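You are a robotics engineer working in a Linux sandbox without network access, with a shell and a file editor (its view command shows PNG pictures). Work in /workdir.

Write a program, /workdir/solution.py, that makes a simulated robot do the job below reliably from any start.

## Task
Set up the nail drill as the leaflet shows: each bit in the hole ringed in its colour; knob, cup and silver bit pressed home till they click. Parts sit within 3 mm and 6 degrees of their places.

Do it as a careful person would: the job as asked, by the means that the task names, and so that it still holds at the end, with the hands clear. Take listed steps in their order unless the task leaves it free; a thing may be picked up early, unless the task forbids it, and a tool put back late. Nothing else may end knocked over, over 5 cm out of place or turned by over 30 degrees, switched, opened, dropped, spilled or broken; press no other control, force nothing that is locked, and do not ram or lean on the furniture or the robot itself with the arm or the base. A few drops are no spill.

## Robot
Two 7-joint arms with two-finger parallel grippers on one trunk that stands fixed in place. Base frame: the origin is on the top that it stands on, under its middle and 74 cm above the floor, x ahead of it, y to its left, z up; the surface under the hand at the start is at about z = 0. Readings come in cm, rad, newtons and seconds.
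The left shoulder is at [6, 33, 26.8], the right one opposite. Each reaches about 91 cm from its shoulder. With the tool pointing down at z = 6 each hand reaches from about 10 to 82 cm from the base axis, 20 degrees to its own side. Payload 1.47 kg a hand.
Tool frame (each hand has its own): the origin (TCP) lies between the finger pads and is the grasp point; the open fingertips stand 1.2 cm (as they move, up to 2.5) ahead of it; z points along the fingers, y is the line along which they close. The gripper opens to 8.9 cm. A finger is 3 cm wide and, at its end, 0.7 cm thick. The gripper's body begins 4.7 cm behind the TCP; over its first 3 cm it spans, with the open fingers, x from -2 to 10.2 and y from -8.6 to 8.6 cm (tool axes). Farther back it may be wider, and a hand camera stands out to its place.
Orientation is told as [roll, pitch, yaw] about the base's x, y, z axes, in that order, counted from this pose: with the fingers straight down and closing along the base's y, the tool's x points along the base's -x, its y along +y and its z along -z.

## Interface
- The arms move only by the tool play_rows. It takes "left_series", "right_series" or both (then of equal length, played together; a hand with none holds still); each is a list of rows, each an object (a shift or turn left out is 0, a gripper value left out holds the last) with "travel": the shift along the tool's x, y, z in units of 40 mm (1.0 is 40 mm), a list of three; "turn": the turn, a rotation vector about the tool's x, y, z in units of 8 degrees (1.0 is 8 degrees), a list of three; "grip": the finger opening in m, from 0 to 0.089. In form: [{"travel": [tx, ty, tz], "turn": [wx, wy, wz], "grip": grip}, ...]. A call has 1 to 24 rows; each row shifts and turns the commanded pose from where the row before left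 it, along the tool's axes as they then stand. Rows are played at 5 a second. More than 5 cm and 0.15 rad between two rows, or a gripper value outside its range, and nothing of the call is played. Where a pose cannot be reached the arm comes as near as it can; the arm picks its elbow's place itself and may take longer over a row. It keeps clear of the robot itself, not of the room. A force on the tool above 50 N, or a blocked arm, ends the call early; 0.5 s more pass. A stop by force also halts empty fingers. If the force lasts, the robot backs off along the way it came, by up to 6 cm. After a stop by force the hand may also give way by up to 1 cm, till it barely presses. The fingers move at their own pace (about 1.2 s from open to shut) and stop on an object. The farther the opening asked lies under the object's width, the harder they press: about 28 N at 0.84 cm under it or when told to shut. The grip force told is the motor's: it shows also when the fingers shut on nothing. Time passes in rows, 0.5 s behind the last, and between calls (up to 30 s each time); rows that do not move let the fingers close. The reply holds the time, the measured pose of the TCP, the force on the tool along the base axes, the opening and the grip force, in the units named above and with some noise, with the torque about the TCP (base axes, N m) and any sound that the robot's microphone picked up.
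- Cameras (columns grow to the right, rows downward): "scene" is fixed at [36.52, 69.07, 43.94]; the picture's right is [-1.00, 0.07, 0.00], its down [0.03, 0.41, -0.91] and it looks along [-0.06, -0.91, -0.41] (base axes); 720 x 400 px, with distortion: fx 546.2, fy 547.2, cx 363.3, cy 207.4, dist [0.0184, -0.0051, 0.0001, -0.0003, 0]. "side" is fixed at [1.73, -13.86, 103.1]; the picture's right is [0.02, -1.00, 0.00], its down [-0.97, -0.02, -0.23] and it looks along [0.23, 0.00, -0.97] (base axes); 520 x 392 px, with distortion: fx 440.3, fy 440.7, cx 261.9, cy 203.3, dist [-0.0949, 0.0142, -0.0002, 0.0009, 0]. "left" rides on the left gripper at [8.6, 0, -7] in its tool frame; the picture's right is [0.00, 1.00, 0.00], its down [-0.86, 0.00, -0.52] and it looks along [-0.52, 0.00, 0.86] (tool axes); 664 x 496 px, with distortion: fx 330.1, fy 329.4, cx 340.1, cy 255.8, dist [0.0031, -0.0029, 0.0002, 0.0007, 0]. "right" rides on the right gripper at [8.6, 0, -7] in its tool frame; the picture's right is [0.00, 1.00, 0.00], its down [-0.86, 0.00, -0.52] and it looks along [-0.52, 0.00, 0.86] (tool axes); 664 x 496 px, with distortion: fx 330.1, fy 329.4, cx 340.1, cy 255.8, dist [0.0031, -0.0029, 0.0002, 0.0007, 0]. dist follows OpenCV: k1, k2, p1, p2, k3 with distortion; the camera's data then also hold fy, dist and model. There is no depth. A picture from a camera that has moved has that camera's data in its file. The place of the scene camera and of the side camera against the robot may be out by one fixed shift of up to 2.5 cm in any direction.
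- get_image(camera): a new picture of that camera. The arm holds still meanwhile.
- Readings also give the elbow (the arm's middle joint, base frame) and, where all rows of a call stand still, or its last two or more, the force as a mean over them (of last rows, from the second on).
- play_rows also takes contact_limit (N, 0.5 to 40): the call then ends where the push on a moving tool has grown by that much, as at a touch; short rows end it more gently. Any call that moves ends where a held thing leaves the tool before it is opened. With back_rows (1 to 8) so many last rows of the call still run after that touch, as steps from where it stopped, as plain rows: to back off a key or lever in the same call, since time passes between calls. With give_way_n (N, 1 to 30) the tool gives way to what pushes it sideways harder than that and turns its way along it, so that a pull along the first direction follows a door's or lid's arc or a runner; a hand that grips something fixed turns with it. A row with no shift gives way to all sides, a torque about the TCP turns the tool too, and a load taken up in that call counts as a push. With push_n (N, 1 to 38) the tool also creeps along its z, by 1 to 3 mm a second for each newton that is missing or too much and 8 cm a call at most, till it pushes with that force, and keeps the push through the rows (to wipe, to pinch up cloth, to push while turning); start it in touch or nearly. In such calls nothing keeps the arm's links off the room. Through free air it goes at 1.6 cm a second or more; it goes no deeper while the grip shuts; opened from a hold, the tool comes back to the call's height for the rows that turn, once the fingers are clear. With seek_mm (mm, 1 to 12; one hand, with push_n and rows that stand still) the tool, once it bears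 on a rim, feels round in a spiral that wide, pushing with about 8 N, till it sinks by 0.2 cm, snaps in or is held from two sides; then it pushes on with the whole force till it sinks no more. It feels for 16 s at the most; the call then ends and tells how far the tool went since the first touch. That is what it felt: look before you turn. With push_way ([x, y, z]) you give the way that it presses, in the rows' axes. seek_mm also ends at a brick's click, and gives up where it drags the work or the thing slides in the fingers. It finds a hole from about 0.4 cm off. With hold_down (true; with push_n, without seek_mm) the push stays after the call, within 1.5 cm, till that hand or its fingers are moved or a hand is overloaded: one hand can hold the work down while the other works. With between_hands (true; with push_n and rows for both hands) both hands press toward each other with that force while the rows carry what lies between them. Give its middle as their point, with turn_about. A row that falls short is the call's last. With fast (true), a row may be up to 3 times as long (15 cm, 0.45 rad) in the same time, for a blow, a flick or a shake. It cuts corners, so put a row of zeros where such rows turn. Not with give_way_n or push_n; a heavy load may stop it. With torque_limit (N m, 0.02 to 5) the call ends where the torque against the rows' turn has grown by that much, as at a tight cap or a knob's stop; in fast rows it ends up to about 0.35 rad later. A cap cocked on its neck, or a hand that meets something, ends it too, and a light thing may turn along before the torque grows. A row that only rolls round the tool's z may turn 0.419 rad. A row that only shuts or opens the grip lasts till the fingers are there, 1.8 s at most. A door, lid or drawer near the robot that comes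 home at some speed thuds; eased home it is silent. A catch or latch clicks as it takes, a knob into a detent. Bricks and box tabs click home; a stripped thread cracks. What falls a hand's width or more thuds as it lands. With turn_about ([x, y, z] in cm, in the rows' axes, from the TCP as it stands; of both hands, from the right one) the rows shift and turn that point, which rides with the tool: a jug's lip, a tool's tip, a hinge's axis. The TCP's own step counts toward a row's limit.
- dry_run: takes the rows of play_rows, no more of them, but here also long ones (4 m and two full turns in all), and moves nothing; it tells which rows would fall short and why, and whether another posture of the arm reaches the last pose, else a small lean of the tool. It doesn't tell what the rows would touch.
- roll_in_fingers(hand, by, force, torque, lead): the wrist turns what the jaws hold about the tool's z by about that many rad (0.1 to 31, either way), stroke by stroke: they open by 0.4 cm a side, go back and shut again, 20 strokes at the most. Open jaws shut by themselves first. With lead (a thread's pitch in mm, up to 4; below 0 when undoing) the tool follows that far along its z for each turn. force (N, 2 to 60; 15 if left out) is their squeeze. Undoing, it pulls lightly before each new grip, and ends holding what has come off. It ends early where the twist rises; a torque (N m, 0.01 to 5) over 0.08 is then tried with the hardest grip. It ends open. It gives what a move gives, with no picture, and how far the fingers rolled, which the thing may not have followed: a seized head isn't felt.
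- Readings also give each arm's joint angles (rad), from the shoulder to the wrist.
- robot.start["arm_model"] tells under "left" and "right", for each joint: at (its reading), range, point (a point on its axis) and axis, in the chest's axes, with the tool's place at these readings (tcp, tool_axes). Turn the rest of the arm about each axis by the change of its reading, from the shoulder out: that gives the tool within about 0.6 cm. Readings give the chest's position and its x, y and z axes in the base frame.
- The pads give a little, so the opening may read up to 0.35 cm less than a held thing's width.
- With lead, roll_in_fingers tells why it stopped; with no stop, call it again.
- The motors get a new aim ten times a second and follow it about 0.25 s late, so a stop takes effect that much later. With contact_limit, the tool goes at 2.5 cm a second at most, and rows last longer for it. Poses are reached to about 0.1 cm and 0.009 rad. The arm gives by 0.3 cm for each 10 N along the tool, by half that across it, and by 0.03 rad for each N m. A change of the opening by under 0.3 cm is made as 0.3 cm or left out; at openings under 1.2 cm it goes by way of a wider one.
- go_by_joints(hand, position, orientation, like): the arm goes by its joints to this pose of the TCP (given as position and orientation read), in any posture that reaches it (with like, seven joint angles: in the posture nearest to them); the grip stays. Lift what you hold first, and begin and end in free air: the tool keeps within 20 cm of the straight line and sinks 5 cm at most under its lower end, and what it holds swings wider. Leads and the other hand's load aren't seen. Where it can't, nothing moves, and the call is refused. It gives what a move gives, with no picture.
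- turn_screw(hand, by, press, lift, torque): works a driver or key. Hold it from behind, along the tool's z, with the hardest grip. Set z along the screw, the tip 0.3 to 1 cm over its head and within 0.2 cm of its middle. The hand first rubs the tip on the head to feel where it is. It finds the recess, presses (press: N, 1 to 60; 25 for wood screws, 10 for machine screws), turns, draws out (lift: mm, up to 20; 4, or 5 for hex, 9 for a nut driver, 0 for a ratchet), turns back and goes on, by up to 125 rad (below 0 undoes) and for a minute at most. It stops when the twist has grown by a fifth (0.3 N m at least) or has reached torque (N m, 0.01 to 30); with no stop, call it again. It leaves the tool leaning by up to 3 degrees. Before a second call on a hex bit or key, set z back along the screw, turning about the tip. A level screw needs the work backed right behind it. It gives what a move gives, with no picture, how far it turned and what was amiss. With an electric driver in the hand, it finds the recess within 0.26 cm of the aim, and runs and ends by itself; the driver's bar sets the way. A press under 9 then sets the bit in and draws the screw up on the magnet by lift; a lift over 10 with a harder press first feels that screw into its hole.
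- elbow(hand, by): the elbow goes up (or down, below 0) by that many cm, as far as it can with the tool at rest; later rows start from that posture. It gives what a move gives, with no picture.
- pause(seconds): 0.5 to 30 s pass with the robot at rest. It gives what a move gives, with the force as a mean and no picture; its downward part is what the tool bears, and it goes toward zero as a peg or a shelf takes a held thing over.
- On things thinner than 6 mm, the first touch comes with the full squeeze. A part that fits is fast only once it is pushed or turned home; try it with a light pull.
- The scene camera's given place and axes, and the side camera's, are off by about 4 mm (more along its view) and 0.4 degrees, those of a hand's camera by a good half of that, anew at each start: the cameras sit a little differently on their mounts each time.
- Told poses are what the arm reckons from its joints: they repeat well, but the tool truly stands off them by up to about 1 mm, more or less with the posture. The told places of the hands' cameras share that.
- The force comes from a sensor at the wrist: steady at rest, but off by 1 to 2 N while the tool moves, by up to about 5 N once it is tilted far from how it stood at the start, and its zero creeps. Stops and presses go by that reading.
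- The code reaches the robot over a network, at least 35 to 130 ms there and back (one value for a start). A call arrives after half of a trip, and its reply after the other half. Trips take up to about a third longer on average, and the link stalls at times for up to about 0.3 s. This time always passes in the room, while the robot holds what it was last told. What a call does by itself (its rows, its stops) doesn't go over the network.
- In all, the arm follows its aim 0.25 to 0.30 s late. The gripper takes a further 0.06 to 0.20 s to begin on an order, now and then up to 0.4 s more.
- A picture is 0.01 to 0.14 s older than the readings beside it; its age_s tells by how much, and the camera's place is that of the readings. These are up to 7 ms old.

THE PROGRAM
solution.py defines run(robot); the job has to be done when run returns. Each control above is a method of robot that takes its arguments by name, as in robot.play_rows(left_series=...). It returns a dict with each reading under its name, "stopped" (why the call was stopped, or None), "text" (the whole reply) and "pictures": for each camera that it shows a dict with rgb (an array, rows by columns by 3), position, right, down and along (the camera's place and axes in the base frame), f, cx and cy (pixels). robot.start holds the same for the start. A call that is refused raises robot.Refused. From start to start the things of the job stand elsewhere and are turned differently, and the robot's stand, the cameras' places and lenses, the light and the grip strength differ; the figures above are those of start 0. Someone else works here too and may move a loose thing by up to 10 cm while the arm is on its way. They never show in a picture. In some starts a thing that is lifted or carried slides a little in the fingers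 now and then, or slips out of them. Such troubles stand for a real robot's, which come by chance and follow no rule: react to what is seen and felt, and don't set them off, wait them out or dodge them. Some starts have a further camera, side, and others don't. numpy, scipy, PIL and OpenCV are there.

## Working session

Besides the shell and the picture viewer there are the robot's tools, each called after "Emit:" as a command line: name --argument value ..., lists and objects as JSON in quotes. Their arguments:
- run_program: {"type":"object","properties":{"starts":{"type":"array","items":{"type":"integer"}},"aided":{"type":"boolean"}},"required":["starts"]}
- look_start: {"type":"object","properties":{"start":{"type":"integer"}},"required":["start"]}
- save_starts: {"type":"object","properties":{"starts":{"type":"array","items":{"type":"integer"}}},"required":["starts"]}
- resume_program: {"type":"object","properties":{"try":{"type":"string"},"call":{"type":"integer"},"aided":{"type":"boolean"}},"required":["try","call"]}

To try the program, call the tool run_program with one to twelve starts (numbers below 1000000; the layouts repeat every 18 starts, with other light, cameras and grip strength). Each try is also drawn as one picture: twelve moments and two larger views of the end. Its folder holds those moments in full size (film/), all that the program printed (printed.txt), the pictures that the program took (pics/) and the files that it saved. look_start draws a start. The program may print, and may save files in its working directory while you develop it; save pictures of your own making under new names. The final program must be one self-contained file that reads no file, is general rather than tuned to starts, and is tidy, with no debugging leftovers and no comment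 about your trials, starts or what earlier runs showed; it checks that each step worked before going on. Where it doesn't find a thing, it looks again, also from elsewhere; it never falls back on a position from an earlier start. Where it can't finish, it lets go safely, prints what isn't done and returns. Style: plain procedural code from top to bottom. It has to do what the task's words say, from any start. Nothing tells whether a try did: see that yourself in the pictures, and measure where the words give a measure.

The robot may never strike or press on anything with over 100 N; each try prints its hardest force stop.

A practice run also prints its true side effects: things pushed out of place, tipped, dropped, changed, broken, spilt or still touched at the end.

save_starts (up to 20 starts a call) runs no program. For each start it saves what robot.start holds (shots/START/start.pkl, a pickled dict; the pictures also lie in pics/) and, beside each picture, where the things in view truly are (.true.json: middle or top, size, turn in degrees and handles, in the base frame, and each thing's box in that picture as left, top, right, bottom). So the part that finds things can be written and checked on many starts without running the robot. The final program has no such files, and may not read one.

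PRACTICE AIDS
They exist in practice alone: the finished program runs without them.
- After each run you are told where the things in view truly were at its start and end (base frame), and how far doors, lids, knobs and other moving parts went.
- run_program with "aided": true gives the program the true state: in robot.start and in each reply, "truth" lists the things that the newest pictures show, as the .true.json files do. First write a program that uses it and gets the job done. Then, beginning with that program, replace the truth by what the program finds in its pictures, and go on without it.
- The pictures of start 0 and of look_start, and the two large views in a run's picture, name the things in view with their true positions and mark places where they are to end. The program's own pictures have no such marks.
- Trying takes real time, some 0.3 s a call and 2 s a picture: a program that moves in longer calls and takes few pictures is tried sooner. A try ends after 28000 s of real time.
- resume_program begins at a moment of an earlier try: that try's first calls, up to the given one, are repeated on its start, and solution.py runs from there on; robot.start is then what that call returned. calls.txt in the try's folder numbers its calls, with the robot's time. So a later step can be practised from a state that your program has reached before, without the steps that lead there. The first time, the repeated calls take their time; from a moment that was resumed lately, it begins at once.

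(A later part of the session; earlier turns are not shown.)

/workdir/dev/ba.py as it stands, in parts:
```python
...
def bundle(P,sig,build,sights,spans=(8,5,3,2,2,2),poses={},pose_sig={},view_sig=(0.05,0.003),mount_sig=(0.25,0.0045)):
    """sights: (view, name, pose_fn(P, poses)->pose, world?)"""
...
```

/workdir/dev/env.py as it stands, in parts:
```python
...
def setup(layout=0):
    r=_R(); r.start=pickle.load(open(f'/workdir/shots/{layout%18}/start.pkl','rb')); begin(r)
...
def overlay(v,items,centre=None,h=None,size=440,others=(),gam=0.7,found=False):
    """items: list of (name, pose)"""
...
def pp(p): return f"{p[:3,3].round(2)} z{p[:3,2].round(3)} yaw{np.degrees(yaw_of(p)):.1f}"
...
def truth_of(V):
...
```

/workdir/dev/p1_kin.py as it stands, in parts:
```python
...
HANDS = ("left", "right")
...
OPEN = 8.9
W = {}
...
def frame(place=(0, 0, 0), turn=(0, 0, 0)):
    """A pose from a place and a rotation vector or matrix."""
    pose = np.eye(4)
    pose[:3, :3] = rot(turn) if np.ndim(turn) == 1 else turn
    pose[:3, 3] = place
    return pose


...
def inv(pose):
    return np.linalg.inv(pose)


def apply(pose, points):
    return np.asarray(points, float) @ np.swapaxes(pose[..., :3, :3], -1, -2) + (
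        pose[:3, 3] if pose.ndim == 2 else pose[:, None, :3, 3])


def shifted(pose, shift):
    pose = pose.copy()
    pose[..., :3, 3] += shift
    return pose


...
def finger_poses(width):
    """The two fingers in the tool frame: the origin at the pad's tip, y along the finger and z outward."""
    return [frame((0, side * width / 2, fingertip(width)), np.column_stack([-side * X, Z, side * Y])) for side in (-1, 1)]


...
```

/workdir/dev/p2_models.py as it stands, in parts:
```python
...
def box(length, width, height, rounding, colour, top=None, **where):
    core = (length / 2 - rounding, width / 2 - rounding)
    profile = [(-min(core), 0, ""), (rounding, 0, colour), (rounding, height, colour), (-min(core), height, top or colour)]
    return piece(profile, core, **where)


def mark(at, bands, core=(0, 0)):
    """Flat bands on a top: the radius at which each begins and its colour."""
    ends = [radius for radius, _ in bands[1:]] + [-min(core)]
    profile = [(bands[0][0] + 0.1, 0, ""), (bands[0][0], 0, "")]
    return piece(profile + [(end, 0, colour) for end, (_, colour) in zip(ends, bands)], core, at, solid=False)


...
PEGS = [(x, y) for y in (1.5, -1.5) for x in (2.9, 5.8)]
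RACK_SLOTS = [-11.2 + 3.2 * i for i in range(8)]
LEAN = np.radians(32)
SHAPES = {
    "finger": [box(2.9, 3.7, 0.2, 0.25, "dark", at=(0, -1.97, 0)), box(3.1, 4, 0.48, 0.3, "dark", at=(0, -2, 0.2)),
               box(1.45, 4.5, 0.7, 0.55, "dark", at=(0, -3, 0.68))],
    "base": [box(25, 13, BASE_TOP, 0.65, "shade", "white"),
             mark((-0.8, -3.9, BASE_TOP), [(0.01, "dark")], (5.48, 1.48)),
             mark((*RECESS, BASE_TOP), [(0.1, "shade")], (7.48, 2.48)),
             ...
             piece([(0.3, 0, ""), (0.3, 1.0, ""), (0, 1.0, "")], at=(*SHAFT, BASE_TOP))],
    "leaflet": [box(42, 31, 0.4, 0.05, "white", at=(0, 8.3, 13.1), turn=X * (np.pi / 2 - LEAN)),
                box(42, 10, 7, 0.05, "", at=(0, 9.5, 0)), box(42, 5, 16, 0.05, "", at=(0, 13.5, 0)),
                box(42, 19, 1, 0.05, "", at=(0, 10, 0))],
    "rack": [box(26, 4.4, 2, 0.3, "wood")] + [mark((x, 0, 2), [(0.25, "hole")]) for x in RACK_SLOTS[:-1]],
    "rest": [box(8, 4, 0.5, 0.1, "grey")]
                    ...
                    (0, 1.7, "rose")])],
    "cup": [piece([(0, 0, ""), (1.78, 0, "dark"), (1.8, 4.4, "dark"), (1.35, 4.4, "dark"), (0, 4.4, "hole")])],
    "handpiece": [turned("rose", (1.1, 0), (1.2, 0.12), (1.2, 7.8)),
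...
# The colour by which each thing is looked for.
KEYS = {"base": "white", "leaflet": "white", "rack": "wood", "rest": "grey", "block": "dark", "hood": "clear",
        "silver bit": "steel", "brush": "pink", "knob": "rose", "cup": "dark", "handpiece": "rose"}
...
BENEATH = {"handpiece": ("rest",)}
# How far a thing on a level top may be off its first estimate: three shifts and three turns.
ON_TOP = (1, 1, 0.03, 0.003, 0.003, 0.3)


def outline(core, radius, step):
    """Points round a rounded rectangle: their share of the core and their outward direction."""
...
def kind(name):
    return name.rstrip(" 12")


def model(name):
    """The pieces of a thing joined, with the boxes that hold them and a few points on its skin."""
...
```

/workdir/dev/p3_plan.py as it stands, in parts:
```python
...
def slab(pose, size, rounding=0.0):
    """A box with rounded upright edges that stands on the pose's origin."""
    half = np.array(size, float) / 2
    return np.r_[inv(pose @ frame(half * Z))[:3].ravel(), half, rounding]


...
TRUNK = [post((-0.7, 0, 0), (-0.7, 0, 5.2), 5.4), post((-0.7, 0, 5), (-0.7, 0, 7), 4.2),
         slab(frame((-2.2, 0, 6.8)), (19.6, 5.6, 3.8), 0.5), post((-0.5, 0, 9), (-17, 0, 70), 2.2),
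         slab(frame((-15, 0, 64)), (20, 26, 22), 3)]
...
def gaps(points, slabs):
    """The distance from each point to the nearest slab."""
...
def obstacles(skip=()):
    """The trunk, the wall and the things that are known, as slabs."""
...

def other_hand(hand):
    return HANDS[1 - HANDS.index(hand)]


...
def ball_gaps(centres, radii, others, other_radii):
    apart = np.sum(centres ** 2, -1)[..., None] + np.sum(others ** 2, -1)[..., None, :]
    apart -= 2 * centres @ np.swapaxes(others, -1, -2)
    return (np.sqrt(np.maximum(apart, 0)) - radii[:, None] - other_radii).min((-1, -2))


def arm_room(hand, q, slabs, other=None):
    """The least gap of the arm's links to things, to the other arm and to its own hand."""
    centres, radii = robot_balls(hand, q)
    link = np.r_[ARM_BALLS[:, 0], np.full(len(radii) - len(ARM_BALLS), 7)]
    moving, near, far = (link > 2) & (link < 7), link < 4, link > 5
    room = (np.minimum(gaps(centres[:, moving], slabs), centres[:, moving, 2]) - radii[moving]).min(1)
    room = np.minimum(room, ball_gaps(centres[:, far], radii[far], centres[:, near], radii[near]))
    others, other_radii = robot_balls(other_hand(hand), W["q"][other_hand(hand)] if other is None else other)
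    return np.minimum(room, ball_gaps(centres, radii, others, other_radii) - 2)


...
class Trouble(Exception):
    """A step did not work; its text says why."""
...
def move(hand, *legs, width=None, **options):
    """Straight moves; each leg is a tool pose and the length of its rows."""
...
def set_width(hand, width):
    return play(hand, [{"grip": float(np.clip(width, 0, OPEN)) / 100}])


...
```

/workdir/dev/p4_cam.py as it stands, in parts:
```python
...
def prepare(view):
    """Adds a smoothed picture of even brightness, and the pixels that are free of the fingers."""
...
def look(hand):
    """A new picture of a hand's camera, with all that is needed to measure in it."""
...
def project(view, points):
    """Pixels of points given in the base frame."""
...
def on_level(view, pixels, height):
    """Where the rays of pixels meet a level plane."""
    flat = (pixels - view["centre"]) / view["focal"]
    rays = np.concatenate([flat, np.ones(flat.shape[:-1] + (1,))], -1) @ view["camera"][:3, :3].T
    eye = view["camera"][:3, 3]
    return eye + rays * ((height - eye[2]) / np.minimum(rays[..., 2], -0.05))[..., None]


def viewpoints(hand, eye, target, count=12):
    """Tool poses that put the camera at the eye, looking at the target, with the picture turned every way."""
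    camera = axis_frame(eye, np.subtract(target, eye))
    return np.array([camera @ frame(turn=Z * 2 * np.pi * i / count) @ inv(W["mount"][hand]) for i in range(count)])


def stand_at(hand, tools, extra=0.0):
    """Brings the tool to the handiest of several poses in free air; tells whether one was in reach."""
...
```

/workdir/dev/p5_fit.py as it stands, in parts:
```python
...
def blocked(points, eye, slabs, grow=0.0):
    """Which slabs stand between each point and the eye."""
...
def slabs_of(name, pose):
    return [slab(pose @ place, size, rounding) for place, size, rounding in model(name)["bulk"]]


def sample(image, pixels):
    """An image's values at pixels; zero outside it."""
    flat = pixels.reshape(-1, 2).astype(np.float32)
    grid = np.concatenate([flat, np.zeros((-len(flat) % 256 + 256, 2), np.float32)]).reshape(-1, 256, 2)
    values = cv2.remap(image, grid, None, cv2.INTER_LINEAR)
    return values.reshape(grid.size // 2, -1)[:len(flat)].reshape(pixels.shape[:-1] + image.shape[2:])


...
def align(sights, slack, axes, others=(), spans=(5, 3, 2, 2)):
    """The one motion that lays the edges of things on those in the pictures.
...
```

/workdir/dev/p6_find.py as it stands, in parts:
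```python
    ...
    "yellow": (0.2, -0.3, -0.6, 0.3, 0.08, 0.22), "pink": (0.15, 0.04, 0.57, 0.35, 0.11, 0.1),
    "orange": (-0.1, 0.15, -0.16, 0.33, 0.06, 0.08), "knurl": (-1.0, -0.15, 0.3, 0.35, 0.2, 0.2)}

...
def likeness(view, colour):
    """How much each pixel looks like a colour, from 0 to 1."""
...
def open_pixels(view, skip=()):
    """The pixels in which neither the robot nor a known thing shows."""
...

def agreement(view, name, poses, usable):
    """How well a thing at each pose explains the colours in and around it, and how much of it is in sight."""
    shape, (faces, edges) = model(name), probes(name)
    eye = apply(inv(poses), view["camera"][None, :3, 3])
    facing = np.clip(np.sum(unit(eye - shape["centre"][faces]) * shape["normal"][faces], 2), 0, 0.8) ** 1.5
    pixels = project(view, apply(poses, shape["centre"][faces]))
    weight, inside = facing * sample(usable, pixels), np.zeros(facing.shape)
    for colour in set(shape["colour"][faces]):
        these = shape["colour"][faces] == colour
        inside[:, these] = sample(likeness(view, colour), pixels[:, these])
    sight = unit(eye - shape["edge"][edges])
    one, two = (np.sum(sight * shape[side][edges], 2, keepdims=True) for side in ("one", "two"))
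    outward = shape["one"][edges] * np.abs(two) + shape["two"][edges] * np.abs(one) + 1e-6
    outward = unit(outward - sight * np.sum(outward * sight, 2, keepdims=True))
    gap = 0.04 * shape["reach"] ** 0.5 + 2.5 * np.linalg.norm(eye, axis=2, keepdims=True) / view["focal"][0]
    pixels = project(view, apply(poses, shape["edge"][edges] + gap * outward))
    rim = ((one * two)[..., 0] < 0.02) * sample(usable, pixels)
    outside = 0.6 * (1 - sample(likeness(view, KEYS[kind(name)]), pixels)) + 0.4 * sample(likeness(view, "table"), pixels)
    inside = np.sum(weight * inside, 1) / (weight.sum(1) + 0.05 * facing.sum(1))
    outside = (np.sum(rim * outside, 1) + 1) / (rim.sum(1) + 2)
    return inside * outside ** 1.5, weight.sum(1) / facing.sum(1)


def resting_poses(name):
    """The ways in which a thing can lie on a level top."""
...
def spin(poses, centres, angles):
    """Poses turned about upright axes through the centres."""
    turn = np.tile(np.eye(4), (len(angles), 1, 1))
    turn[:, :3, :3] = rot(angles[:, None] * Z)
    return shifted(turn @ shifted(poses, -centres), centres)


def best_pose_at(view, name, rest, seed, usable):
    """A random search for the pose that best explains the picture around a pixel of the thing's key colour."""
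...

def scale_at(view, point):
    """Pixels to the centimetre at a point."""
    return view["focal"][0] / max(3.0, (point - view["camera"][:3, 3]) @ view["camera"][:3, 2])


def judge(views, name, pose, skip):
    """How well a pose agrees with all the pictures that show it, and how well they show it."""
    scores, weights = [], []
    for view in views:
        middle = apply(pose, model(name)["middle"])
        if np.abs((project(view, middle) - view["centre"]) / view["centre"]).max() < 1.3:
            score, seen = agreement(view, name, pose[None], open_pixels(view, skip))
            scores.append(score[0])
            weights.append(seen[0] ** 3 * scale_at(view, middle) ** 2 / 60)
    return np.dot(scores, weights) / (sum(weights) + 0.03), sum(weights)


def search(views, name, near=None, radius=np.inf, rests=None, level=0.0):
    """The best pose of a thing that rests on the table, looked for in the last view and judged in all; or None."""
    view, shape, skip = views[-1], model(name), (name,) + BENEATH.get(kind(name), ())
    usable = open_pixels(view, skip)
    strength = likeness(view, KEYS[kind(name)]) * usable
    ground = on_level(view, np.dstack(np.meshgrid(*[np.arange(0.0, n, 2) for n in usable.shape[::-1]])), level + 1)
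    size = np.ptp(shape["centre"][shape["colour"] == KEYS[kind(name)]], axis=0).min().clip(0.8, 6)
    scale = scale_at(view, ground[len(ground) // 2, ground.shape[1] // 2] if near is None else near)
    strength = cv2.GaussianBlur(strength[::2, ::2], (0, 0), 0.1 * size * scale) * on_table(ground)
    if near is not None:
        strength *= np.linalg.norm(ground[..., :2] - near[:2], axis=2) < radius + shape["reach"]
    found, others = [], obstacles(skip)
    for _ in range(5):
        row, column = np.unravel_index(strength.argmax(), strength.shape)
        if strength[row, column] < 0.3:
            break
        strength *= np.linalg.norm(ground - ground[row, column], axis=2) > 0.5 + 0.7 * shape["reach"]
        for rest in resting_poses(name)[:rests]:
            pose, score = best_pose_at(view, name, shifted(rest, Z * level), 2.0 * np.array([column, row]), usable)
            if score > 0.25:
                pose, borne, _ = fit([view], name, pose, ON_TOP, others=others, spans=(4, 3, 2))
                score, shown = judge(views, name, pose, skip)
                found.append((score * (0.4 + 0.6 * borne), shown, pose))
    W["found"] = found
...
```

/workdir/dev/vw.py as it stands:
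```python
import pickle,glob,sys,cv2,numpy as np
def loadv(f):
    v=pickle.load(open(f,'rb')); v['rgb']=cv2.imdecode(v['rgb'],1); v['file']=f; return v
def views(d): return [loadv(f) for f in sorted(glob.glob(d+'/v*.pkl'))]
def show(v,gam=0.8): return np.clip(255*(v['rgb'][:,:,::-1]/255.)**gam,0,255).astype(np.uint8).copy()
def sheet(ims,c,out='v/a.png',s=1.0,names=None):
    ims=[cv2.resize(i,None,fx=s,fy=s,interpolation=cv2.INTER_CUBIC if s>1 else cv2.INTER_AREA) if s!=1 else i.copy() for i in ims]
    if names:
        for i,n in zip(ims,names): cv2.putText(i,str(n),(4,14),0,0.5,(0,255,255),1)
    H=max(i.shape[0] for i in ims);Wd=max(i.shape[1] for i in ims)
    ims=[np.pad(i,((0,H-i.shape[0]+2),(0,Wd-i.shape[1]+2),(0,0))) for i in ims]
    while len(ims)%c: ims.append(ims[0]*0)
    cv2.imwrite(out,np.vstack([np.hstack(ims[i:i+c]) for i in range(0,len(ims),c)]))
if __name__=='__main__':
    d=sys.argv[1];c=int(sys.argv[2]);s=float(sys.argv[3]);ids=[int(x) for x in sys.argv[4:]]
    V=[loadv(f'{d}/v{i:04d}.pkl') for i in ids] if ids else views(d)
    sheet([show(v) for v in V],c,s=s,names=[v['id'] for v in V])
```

View /workdir/v/a.png

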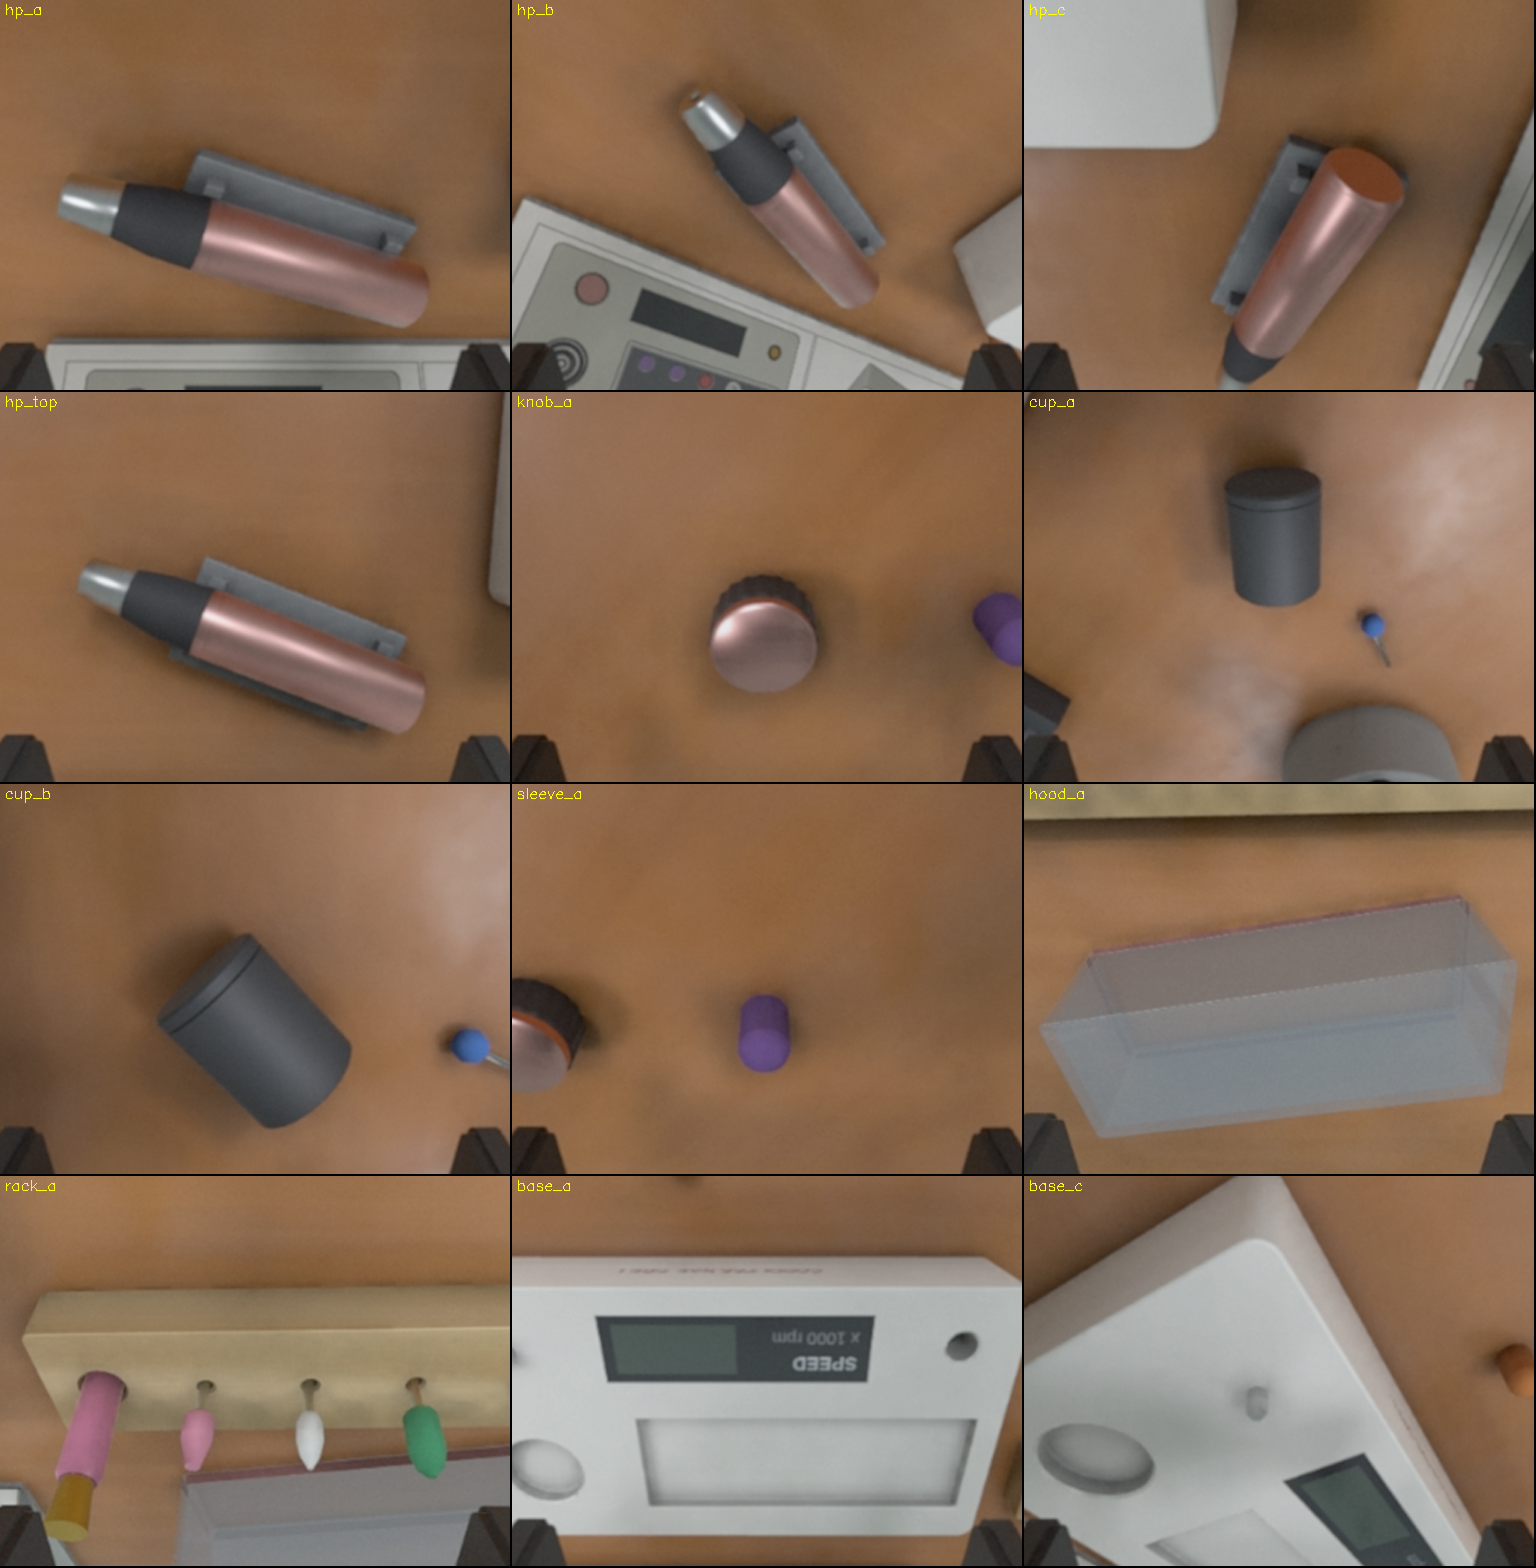

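```bash
cd /workdir && python - <<'E'
import re
s=open('dev/p6_find.py').read()
a=s.index('def scale_at(view, point):')
s=s[:a]+'''def scale_at(view, point):
    """Pixels to the centimetre at a point."""
    return view["focal"][0] / max(3.0, (point - view["camera"][:3, 3]) @ view["camera"][:3, 2])


def middle_of(name, pose):
    return apply(pose, model(name)["middle"])


def judge(views, name, pose, skip, ground):
    """How well a pose agrees with the colours of each picture, and how well each shows it."""
    scores, weights, middle = np.zeros(len(views)), np.zeros(len(views)), middle_of(name, pose)
    for i, view in enumerate(views):
        scale = scale_at(view, middle)
        if np.all(np.abs(project(view, middle) - view["centre"]) < view["centre"] + 0.5 * scale * model(name)["reach"]):
            score, seen = agreement(view, name, pose[None], open_pixels(view, skip), ground)
            scores[i], weights[i] = score[0], seen[0] ** 3 * scale ** 2 / 60
    return scores, weights


def weigh(views, name, pose, skip, ground="table", slack=ON_TOP, axes=None):
    """A pose bettered by its edges, and a score for how well it explains the pictures."""
    weights = judge(views, name, pose, skip, ground)[1]
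    best = [views[i] for i in np.argsort(-weights)[:3] if weights[i] > 0.2 * weights.max()]
    pose, borne, _ = fit(best, name, pose, slack, axes, others=occluders(skip), spans=(6, 4, 3, 2))
    scores, weights = judge(views, name, pose, skip, ground)
    return scores @ weights / (weights.sum() + 0.1) * (0.3 + 0.7 * borne), pose


def reversed_pose(name, pose):
    """The thing in the same place with its ends swapped."""
    return spin(pose[None], middle_of(name, pose)[None], np.array([np.pi]))[0]


def on_table(view, pose, name, usable):
    """Whether the picture shows table all round a thing."""
    angles = np.arange(40) * 2.4
    spread = np.linspace(1.0, 4.0, 40) + model(name)["reach"]
    ring = middle_of(name, pose) * (1, 1, 0) + spread[:, None] * np.c_[np.cos(angles), np.sin(angles), 0 * angles]
    weight = sample(usable, project(view, ring))
    return weight @ sample(likeness(view, "table"), project(view, ring)) > 0.2 * weight.sum()


def guesses_on_top(view, name, skip, near, radius, rests, level):
    """Poses of a thing that rests on a level top, one for each patch of its key colour."""
    shape, usable = model(name), open_pixels(view, skip)
    ground = on_level(view, np.dstack(np.meshgrid(*[np.arange(0.0, n, 2) for n in usable.shape[::-1]])), level + 1)
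    size = np.ptp(shape["centre"][shape["colour"] == KEYS[kind(name)]], axis=0).min().clip(0.8, 6)
    scale = scale_at(view, ground[len(ground) // 3, ground.shape[1] // 2])
    strength = cv2.GaussianBlur((likeness(view, KEYS[kind(name)]) * usable)[::2, ::2], (0, 0), 0.1 * size * scale)
    strength *= (np.linalg.norm(ground[..., :2] - near[:2], axis=2) < radius + shape["reach"]) & within_reach(ground)
    for _ in range(6):
        row, column = np.unravel_index(strength.argmax(), strength.shape)
        if strength[row, column] < 0.25:
            return
        strength *= np.linalg.norm(ground - ground[row, column], axis=2) > 0.5 + 0.7 * shape["reach"]
        for rest in resting_poses(name)[:rests]:
            pose, score = best_pose_at(view, name, shifted(rest, Z * level), 2.0 * np.array([column, row]), usable)
            if score > 0.25 and (level or on_table(view, pose, name, usable)):
                yield pose
                if kind(name) in ("base", "block", "cup", "handpiece"):
                    yield reversed_pose(name, pose)


def search(views, name, fresh=1, near=np.zeros(3), radius=np.inf, rests=None):
    """The pose of a thing that is looked for in the newest pictures and judged in all; None if it is not seen."""
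    skip = (name,) + BENEATH.get(kind(name), ())
    found = [(0.3, None)]
    for view in views[-fresh:]:
        tried = []
        for pose in guesses_on_top(view, name, skip, near, radius, rests, 0.0):
            found.append(weigh(views, name, pose, skip))
    if "rack" in W["at"] and kind(name) in RACKED:
        for x in RACK_SLOTS:
            mouth = W["at"]["rack"] @ frame((x, 0, RACK_TOP))
            taken = any(np.linalg.norm(pose[:2, 3] - mouth[:2, 3]) < 1 for other, pose in W["at"].items() if other != name)
            if not taken and np.linalg.norm(mouth[:2, 3] - near[:2]) < radius + 1:
                found.append(weigh(views, name, shifted(mouth, -Z * RACK_DEPTH), skip + ("rack",), "wood", IN_HOLE, mouth))
    W["found"] = found  #DEV
    return max(found, key=lambda one: one[0])[1]


def within_reach(points):
    """Whether points lie within the arms' reach and on this side of the wall."""
    near = np.linalg.norm(np.abs(points[..., :2]) - (6, 33), axis=-1) < 95
    return near & (gaps(points, W["walls"]) > -2) if "leaflet" in W["at"] else near
'''
s=s.replace("        tried = []\n","")
s=s.replace('def agreement(view, name, poses, usable):','def agreement(view, name, poses, usable, ground="table"):')
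s=s.replace('''    outside = 0.6 * (1 - sample(likeness(view, KEYS[kind(name)]), pixels)) + 0.4 * sample(likeness(view, "table"), pixels)
''','''    outside = np.maximum(sample(likeness(view, "table"), pixels), sample(likeness(view, ground), pixels))
    outside = 0.6 * (1 - sample(likeness(view, KEYS[kind(name)]), pixels)) + 0.4 * outside
''')
s=s.replace('''"knurl": (-1.0, -0.15, 0.3, 0.35, 0.2, 0.2)}''','''"knurl": (-1.0, -0.15, 0.3, 0.35, 0.2, 0.2),
    "ring": (0.25, -0.3, 0.3, 0.25, 0.7, 0.7), "print": (0.45, -0.4, 0.38, 0.4, 0.07, 0.08)}''')
open('dev/p6_find.py','w').write(s)

s=open('dev/p2_models.py').read()
s=s.replace('RACK_SLOTS = [-11.2 + 3.2 * i for i in range(8)]','RACK_SLOTS, RACK_TOP, RACK_DEPTH = [-11.2 + 3.2 * i for i in range(8)], 2.0, 1.4')
s=s.replace('[box(26, 4.4, 2, 0.3, "wood")] + [mark((x, 0, 2), [(0.25, "hole")]) for x in RACK_SLOTS[:-1]]','[box(26, 4.4, RACK_TOP, 0.3, "wood")]')
s=s.replace('box(42, 31, 0.4, 0.05, "white", at','box(42, 31, 0.4, 0.05, "print", at').replace('"leaflet": "white"','"leaflet": "print"')
s=s.replace('''ON_TOP = (1, 1, 0.03, 0.003, 0.003, 0.3)
''','''ON_TOP = (1, 1, 0.03, 0.003, 0.003, 0.3)
IN_HOLE = (0.2, 0.2, 0.03, 0.04, 0.04, 0)
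RACKED = ["brush"] + [name for name in SHAPES if name.endswith("bit")]
''')
s=s.replace('''[(0, 0, ""), (1.78, 0, "dark"), (1.8, 4.4, "dark"), (1.35, 4.4, "dark"), (0, 4.4, "hole")])]''','''[(0, 0, ""), (1.78, 0, "dark"), (1.8, 0.45, "rim"), (1.8, 4.4, "dark"), (1.35, 4.4, "dark"),
                   (0, 4.4, "hole")])]''')
open('dev/p2_models.py','w').write(s)

s=open('dev/p3_plan.py').read()
s=s.replace('''def other_hand(hand):''','''def occluders(skip=()):
    """What can hide a thing from a camera."""
    return TRUNK + [one for name, pose in W["at"].items() if name not in skip + ("hood",) for one in slabs_of(name, pose)]


def other_hand(hand):''')
s=s.replace('''    return np.minimum(room, ball_gaps(centres, radii, others, other_radii) - 2)''','''    return np.minimum(room, ball_gaps(centres, radii, others.reshape(-1, 3), np.tile(other_radii, len(others))) - 2)''')
open('dev/p3_plan.py','w').write(s)
E
cat > dev/p7_survey.py <<'E'


# ---------------------------------------------------------------- the survey

GROUND = np.stack(np.meshgrid(np.arange(-12, 100, 2.0), np.arange(-86, 87, 2.0), [0.5]), -1)[:, :, 0]
THINGS = ["rack", "block", "handpiece", "hood", "cup", "knob", "brush", "purple sleeve 1", "purple sleeve 2",
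          "orange sleeve 1", "orange sleeve 2", "green bit", "yellow bit", "pink bit", "white bit", "silver bit",
          "red bit", "blue bit"]


def calibrate(hand, views):
    """Finds how a hand's camera truly sits from where the fingers show at several openings."""
    free = np.ones_like(views[0]["free"])
    free[410:] = 0
    sights = [(dict(view, camera=W["mount"][hand], free=free), "finger", shifted(pose, FINGER_OFFSET))
              for view in views for pose in finger_poses(view["width"])]
    motion, borne, _ = align(sights, (0.25, 0.25, 0.3, 0.004, 0.004, 0.004), W["mount"][hand], spans=(14, 10, 6, 4, 3, 2))
    W["mount"][hand] = inv(motion) @ W["mount"][hand]
    log("calib", hand, round(borne, 2), (inv(W["told mount"][hand]) @ W["mount"][hand])[:3, 3])  #DEV


def wall(side, distance):
    return slab(frame((distance + 20) * side, Z * np.arctan2(side[1], side[0])), (40, 400, 200))


def find_leaflet(views):
    """The leaflet stands behind the drill's base and faces the same way."""
    dice, base = W["dice"], W["at"]["base"]
    guess, spread = np.array([[0, 22, 0.0]]), np.array([10, 7, 0.15])
    for _ in range(7):
        tries = np.vstack([guess, guess[dice.integers(len(guess), size=300)] + dice.normal(0, spread, (300, 3))])
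        poses = np.array([base @ frame((x, y, 0), Z * yaw) for x, y, yaw in tries])
        scores, seen = np.array([agreement(view, "leaflet", poses, open_pixels(view)) for view in views]).transpose(1, 0, 2)
        score = np.sum(scores * seen, 0) / (seen.sum(0) + 0.2)
        guess, spread = tries[np.argsort(-score)[:10]], 0.6 * spread
    pose, borne, total = fit(views, "leaflet", poses[score.argmax()], ON_TOP, others=occluders(), spans=(10, 6, 4, 3))
    log("leaflet", round(score.max(), 2), round(borne, 2), round(total), pp(pose))  #DEV
    return pose if score.max() > 0.35 and borne > 0.4 else None


def take_stock(views):
    """Notes which parts of the table the pictures show sharply; the wall stands at its edge behind the leaflet."""
    for view in views:
        pixels = project(view, GROUND)
        shown = sample(open_pixels(view), pixels) > 0.99
        distance = np.linalg.norm(GROUND - view["camera"][:3, 3], axis=2)
        W["unseen"] *= np.where(shown, np.clip(distance / 70, 0, 1) ** 3, 1)
        W["table"] |= ndimage.binary_opening(shown & (sample(likeness(view, "table"), pixels) > 0.7), np.ones((3, 3)))
    back = max((X, Y, -Y), key=lambda side: side @ W["at"]["base"][:3, 1])
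    edge = np.max(GROUND[W["table"]] @ back, initial=0)
    W["walls"] = [wall(back, max(edge, apply(W["at"]["leaflet"], (0, 15, 0)) @ back))]


def place_at(name, pose):
    """Notes where a thing stands; what sits in or on it goes along."""
    if name in W["at"]:
        for part, holder in W["in"].items():
            if holder == name and part in W["at"]:
                place_at(part, pose @ inv(W["at"][name]) @ W["at"][part])
    W["at"][name] = pose


def identify(names, fresh, **where):
    """Looks for the things that are not yet known in the newest pictures."""
    for name in names:
        pose = None if name in W["at"] else search(W["views"], name, fresh, **where)
        if pose is not None:
            log("found", name, round(max(one[0] for one in W["found"]), 2), pp(pose))  #DEV
            W["at"][name] = pose
            if name == "handpiece" and pose[2, 3] > 1.5:
                W["at"]["rest"] = frame(apply(pose, Z * 4.6) * (1, 1, 0), Z * np.arctan2(pose[1, 2], pose[0, 2]))


def look_over(hand, eyes, target, extra=0.0):
    """Takes a picture of the target from the handiest of several places; tells whether one was in reach."""
    tools = np.concatenate([viewpoints(hand, eye, target) for eye in eyes])
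    if not stand_at(hand, tools, np.repeat(extra + np.zeros(len(eyes)), 12)):
        return False
    W["views"] = W["views"][-7:] + [look(hand)]
    return True


def survey():
    """Finds the drill's base and the leaflet from high up, where nothing on the table can be in the way."""
    W["walls"] = [slab(frame((60, 0, 0)), (80, 300, 28)), wall(X, 70), wall(Y, 47), wall(-Y, 47)]
    for hand in HANDS:
        move(hand, (shifted(W["tool"][hand], Z * max(1, 40 - W["tool"][hand][2, 3])), 4))
        views = [look(hand)]
        for width in (5, 2):
            set_width(hand, width)
            views.append(look(hand))
        set_width(hand, OPEN)
        calibrate(hand, views)
    order = sorted(HANDS, key=lambda hand: SIDE[hand] * W["tool"][hand][1, 3])
    for count, (eye, target) in enumerate((((33, 20, 48), (33, 16, 0)), ((40, 16, 48), (52, 14, 0)),
                                           ((36, 30, 46), (42, 38, 0)), ((26, 14, 46), (26, 4, 0)))):
        for hand in order:
            look_over(hand, [np.multiply(eye, (1, SIDE[hand], 1))], np.multiply(target, (1, SIDE[hand], 1)))
        if count and W["views"]:
            W["at"].clear()
            identify(["base"], len(W["views"]))
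            leaflet = find_leaflet(W["views"]) if W["at"] else None
            if leaflet is not None:
                W["at"]["leaflet"] = leaflet
                take_stock(W["views"])
                return identify(THINGS, len(W["views"]), rests=1)
    raise Trouble("the drill's base and the leaflet were not found")


def hunt(names, near, spread, rests=None):
    """Looks at the parts of the table that have not been seen sharply, until the things are found."""
    for count in range(24):
        missing = [name for name in names if name not in W["at"]]
        if not missing:
            return
        slabs = obstacles()
        chance = W["unseen"] * (gaps(GROUND, slabs) > 0.5) * within_reach(GROUND) * np.where(W["table"], 1, 0.5)
        chance = chance / (1 + (np.linalg.norm(GROUND[..., :2] - near[:2], axis=2) / spread) ** 4)
        target = GROUND.reshape(-1, 3)[(ndimage.gaussian_filter(chance, 3) * chance ** 0.3).argmax()]
        patch = np.linalg.norm(GROUND - target, axis=2) < 12
        eyes = target + np.array([(x, y, z) for x in (-13, 0, 13) for y in (-13, 0, 13) for z in (27, 36)])
        gain = np.array([chance[patch] @ ~blocked(GROUND[patch], eye, slabs).any(1) for eye in eyes])
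        log("hunt", missing, target)  #DEV
        for hand in sorted(HANDS, key=lambda hand: -SIDE[hand] * target[1]):
            if not W["held"].get(hand):
                make_way(hand, eyes[0])
                if look_over(hand, eyes, target, 4 * (1 - gain / (gain.max() + 1e-12)) + 0.05 * eyes[:, 2]):
                    take_stock(W["views"][-1:])
                    identify(missing, 1, rests=rests if count < 8 else None)
                    break
        W["unseen"][np.linalg.norm(GROUND - target, axis=2) < 7] *= 0.3
    raise Trouble("not found: " + ", ".join(name for name in names if name not in W["at"]))
E
cat > dev/t6.py <<'E'
from env import *
def log(*a): pass
FINGER_OFFSET=np.zeros(3)
if __name__=='__main__':
  ims=[];names=[]
  for d in sorted(glob.glob('runs/00[78]*'))[int(sys.argv[1]):int(sys.argv[2])]:
    setup(int(d.split('start')[1]));W.update(unseen=np.ones(GROUND.shape[:2]),table=np.zeros(GROUND.shape[:2],bool));W['in']={}
    V=[prepare(v) for v in views(d)];T=truth_of(V)
    for h in HANDS:
        vs=[v for v in V if v['hand']==h]
        W['mount'][h]=W['told mount'][h]=inv(vs[0]['tool'])@vs[0]['camera']
        calibrate(h,[vs[0]]+vs[-2:])
        for v in vs: v['camera']=v['tool']@W['mount'][h]
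    V=[v for v in V if v['width']>8]
    first=V[:2]+[v for v in V[2:] if abs(v['camera'][2,3]-44)<0.8]
    later=[v for v in V if not any(v is u for u in first)]
    t=time.time();W['views']=first;L={}
    def log(*a):
        if a[0]=='found': L[a[1]]=(a[2],list(W['views']))
        if a[0]=='leaflet': print('   ',*a)
    identify(['base'],len(first))
    W['at']['leaflet']=find_leaflet(first);L['leaflet']=(0,first)
    take_stock(first);identify(THINGS,len(first),rests=1)
    n0=len(W['at'])
    for v in later:
        W['views']=W['views'][-7:]+[v];take_stock([v]);identify(THINGS,1,rests=1)
    out=[]
    for n in ['base']+THINGS:
        if n not in W['at']: out.append(n+' MISSING');continue
        p=W['at'][n];c=[q for m,q in T.items() if kind(m)==kind(n)]
        e=min([np.linalg.norm(apply(p,model(n)['middle'])-apply(q,model(n)['middle'])) for q in c]) if c else -1
        fl=len(c)==1 and (p[:3,2]@c[0][:3,2]<0.9 or n=='block' and p[:3,0]@c[0][:3,0]<0.9)
        out.append(f"{n[:3]}{int(100*L[n][0])}"+(f" ERR{e:.1f}" if e>0.6 else '')+(' FLIP' if fl else ''))
        if e>0.6 or fl:
            v=L[n][1][judge(L[n][1],n,p,(n,'rack','rest'),'table')[1].argmax()]
            ims.append(overlay(v,[(n,p)],size=260));names.append(d[-2:]+n)
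    print(d[-2:],f'{time.time()-t:.0f}s',len(first),n0,'wall',-W['walls'][0][3]-20,' '.join(out))
  if ims: sheet(ims[:24],6,names=names,out=f'v/t6_{sys.argv[1]}.png')
E
export OMP_NUM_THREADS=1 OPENBLAS_NUM_THREADS=1; (python dev/t6.py 0 7 > /tmp/a.txt 2>&1 &  python dev/t6.py 7 14 > /tmp/b.txt 2>&1; wait); cat /tmp/a.txt /tmp/b.txt
```

```text
Traceback (most recent call last):
  File "/workdir/dev/t6.py", line 12, in <module>
    calibrate(h,[vs[0]]+vs[-2:])
    ~~~~~~~~~^^^^^^^^^^^^^^^^^^^
  File "/workdir/dev/p7_survey.py", line 15, in calibrate
    sights = [(dict(view, camera=W["mount"][hand], free=free), "finger", shifted(pose, FINGER_OFFSET))
                                                                                       ^^^^^^^^^^^^^
NameError: name 'FINGER_OFFSET' is not defined
Traceback (most recent call last):
  File "/workdir/dev/t6.py", line 12, in <module>
    calibrate(h,[vs[0]]+vs[-2:])
    ~~~~~~~~~^^^^^^^^^^^^^^^^^^^
  File "/workdir/dev/p7_survey.py", line 15, in calibrate
    sights = [(dict(view, camera=W["mount"][hand], free=free), "finger", shifted(pose, FINGER_OFFSET))
                                                                                       ^^^^^^^^^^^^^
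NameError: name 'FINGER_OFFSET' is not defined
```

```bash
cd /workdir && cat dev/ba.py dev/t4.py
```

```text
from env import *
import scipy.linalg
def bundle(P,sig,build,sights,spans=(8,5,3,2,2,2),poses={},pose_sig={},view_sig=(0.05,0.003),mount_sig=(0.25,0.0045)):
    """sights: (view, name, pose_fn(P, poses)->pose, world?)"""
    keys=list(P); x0={k:P[k] for k in keys}
    X={('p',k):0.0 for k in keys}; S={('p',k):sig.get(k,0.5) for k in keys}
    def add(tag,s):
        for i in range(6): X[(tag,i)]=0.0; S[(tag,i)]=s[i]
    for k in poses: add(('o',k),pose_sig.get(k,(1,1,1e-4,1e-5,1e-5,0.1)))
    for v,n,pf,world in sights:
        add(('m',v['cam']),[mount_sig[0]]*3+[mount_sig[1]]*3)
        if world: add(('v',id(v)),[view_sig[0]]*3+[view_sig[1]]*3)
        v.setdefault('cam0',v['camera'].copy())
    K=list(X); idx={k:i for i,k in enumerate(K)}; x=np.zeros(len(K)); s=np.array([S[k] for k in K])
    def tw(x,tag): i=idx[(tag,0)]; return frame(x[i:i+3],x[i+3:i+6])
    def state(x):
        p={k:x0[k]+x[idx[('p',k)]] for k in keys}; o={k:poses[k]@tw(x,('o',k)) for k in poses}; return p,o
    def setcam(x,v,world):
        t=v['tool']@tw(x,('v',id(v))) if world else v['tool']
        v['camera']=t@inv(v['tool'])@v['cam0']@tw(x,('m',v['cam']))
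    def models(p):
        SHAPES.update(build(p)); W['models']={}
        return {n:model(n) for n in build(p)}
    for span in spans:
        p,o=state(x)
        dm={}
        for k in keys:
            q=dict(p);q[k]+=1e-4;dm[k]=(q,models(q))
        M=models(p)
        A=[];b=[];w=[]
        for v,n,pf,world in sights:
            setcam(x,v,world); pose=pf(p,o,v); m=model(n)
            loc,st,ol=contours(v,n,pose)
            if n=='finger':
                k=ol&(loc[:,1]>-3.2);loc,st=loc[k],st[k]
            if len(loc)<3: continue
            ii=np.array([np.flatnonzero((m['edge']==l).all(1))[0] for l in loc])
            pix,ac,off,cl,ln=edge_offsets(v,apply(pose,loc),st@pose[:3,:3].T,span)
            J=np.zeros((len(loc),len(K)))
            for k in keys:
                q,mm=dm[k]
                e=mm[n]['edge'] if n in mm else m['edge']
                if e.shape!=m['edge'].shape: print('topology',k); continue
                J[:,idx[('p',k)]]=np.sum((project(v,apply(pf(q,o,v),e[ii]))-pix)*ac,1)*1e4
            for tag in [('m',v['cam'])]+([('v',id(v))]+[('o',k) for k in poses if v.get('run','') in k] if world else []):
                for i in range(6):
                    y=x.copy();y[idx[(tag,i)]]+=1e-4; setcam(y,v,world)
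                    J[:,idx[(tag,i)]]=np.sum((project(v,apply(pf(p,state(y)[1],v),loc))-pix)*ac,1)*1e4
            setcam(x,v,world)
            A.append(J*s);b.append(off);w.append(cl*ln/4)
        A=np.vstack(A);b=np.concatenate(b);w=np.concatenate(w);d=np.zeros(len(K))
        for sc in (span/2,span/3,span/4):
            ww=w/(1+((b-A@d)/sc)**2); H=A.T@(A*ww[:,None])+np.eye(len(K))
            d=np.linalg.solve(H,A.T@(ww*b)-x/s)
        x+=d*s
    sd=np.sqrt(np.diag(np.linalg.inv(H)))*s
    p,o=state(x); models(p)
    for v,n,pf,world in sights: setcam(x,v,world)
    print('rms',np.sqrt(np.sum(ww*(b-A@d)**2)/ww.sum()),' '.join(f"{k}={p[k]:.3f}({sd[idx[('p',k)]]:.3f})" for k in keys))
    mounts={k[0][1]:x[idx[k]:idx[k]+6] for k in K if k[0][0]=='m' and k[1]==0}
    vs={k[0][1]:x[idx[k]:idx[k]+6] for k in K if k[0][0]=='v' and k[1]==0}
    return p,o,mounts,vs
from ba import *
P=dict(fw=3.201,fr=0.301,ft=0.48,pw=2.95,prr=0.25,pth=0.2,pin=0.13,bw=1.51,bt=0.66,be=0.95,brr=0.55,tz=0.0,fy=0.0,arm=5.5,piv=0.9,x=0.0)
def build(p):
    g=type('g',(),p)
    return {"finger":[box(g.pw,3.71,g.pth,g.prr,"dark",at=(0,-1.855-g.pin,0)),box(g.fw,4.01,g.ft,g.fr,"dark",at=(0,-2.005,g.pth)),box(g.bw,4.5,g.bt,g.brr,"dark",at=(0,-2.25-g.be,g.pth+g.ft))]}
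def fpose(side):
    def f(p,o,v):
        w=v['width'];return v['tool']@frame((0,side*(w/2+p['fy']),np.sqrt(p['arm']**2-(w/2-p['piv'])**2)-p['arm']+2.52+p['tz']),np.column_stack([-side*X,Z,side*Y]))
    return f
S=[];FV=[]
SHAPES.update(build(P))
for d in sorted(glob.glob('runs/008*')):
    V=views(d)
    for h in HANDS:
        vs=[v for v in V if v['hand']==h]; vs=[vs[0]]+vs[-2:]
        sights=[]
        for v in vs:
            prepare(v);v['cam']=d[-2:]+h;v['free']=np.ones_like(v['free']);v['free'][-4:]=0
            sights+=[(v,'finger',fpose(s)(P,0,v)) for s in (-1,1)]
        for v in vs:
            FV.append(v)
            for s in (-1,1): S.append((v,'finger',fpose(s),False))
p,o,m,vs=bundle(P,dict(fw=0.01,fr=.03,prr=.05,brr=.05,pin=.05,pth=.05,pw=.1,bw=.05,be=.2,fy=.03,tz=.2,arm=.2,piv=.1),build,S,spans=(14,12,8,6,4,3,2,2))
M=np.array(list(m.values()));print(M.mean(0),M.std(0));print(M[:10])
ims=[overlay(v,[('finger',fpose(-1)(p,o,v))],size=400) for v in FV[:3]+FV[15:18]+FV[40:42]]
sheet(ims,4)
```

```bash
cd /workdir && cat > dev/t4.py <<'E'
from ba import *
P=dict(fw=3.101,fr=0.301,ft=0.48,pw=2.9,prr=0.25,pth=0.2,pin=0.13,bw=1.45,bt=0.7,be=0.75,brr=0.55,tz=0.0,fy=0.0,arm=5.5,piv=0.9,x=0.0,ws=0.0)
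def build(p):
    g=type('g',(),p)
    return {"finger":[box(g.pw,3.71,g.pth,g.prr,"dark",at=(0,-1.855-g.pin,0)),box(g.fw,4.01,g.ft,g.fr,"dark",at=(0,-2.005,g.pth)),box(g.bw,4.5,g.bt,g.brr,"dark",at=(0,-2.25-g.be,g.pth+g.ft))]}
def fpose(side):
    def f(p,o,v):
        w=v['width'];return v['tool']@frame((p['x'],side*(w/2*(1+p['ws'])+p['fy']),np.sqrt(p['arm']**2-(w/2-p['piv'])**2)-p['arm']+2.52+p['tz']),np.column_stack([-side*X,Z,side*Y]))
    return f
S=[];FV=[]
SHAPES.update(build(P))
for d in sorted(glob.glob('runs/008*')):
    V=views(d)
    for h in HANDS:
        vs=[v for v in V if v['hand']==h]; vs=[vs[0]]+vs[-2:]
        for v in vs:
            prepare(v);v['cam']=d[-2:]+h;v['free']=np.ones_like(v['free']);v['free'][410:]=0
        for v in vs:
            FV.append(v)
            for s in (-1,1): S.append((v,'finger',fpose(s),False))
p,o,m,vs=bundle(P,dict(fw=0.01,fr=.01,ft=.01,prr=.01,brr=.01,pin=.01,pth=.001,pw=.02,bw=.02,be=.05,bt=.02,fy=.03,tz=.001,arm=.01,piv=.01,x=.3,ws=.005),build,S,spans=(14,12,8,6,4,3,2,2))
M=np.array(list(m.values()));print(M.mean(0),M.std(0))
ims=[overlay(v,[('finger',fpose(-1)(p,o,v))],size=390,gam=0.45,h=75,centre=project(v,apply(fpose(-1)(p,o,v),(0,-1.6,0)))) for v in FV[:3]+FV[15:18]+FV[39:41]]
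sheet(ims,4)
E
export OMP_NUM_THREADS=2; time python dev/t4.py
```

```text
rms 0.2756234604336078 fw=3.112(0.008) fr=0.328(0.008) ft=0.482(0.003) pw=2.886(0.008) prr=0.268(0.006) pth=0.202(0.001) pin=0.105(0.006) bw=1.528(0.010) bt=0.683(0.003) be=0.784(0.010) brr=0.549(0.010) tz=-0.000(0.001) fy=0.004(0.001) arm=5.501(0.009) piv=0.905(0.006) x=0.218(0.054) ws=-0.013(0.002)
[ 0.012 -0.062  0.116  0.002  0.002  0.001] [0.144 0.096 0.221 0.002 0.003 0.004]
real	0m12.684s
user	0m13.166s
sys	0m0.746s
```

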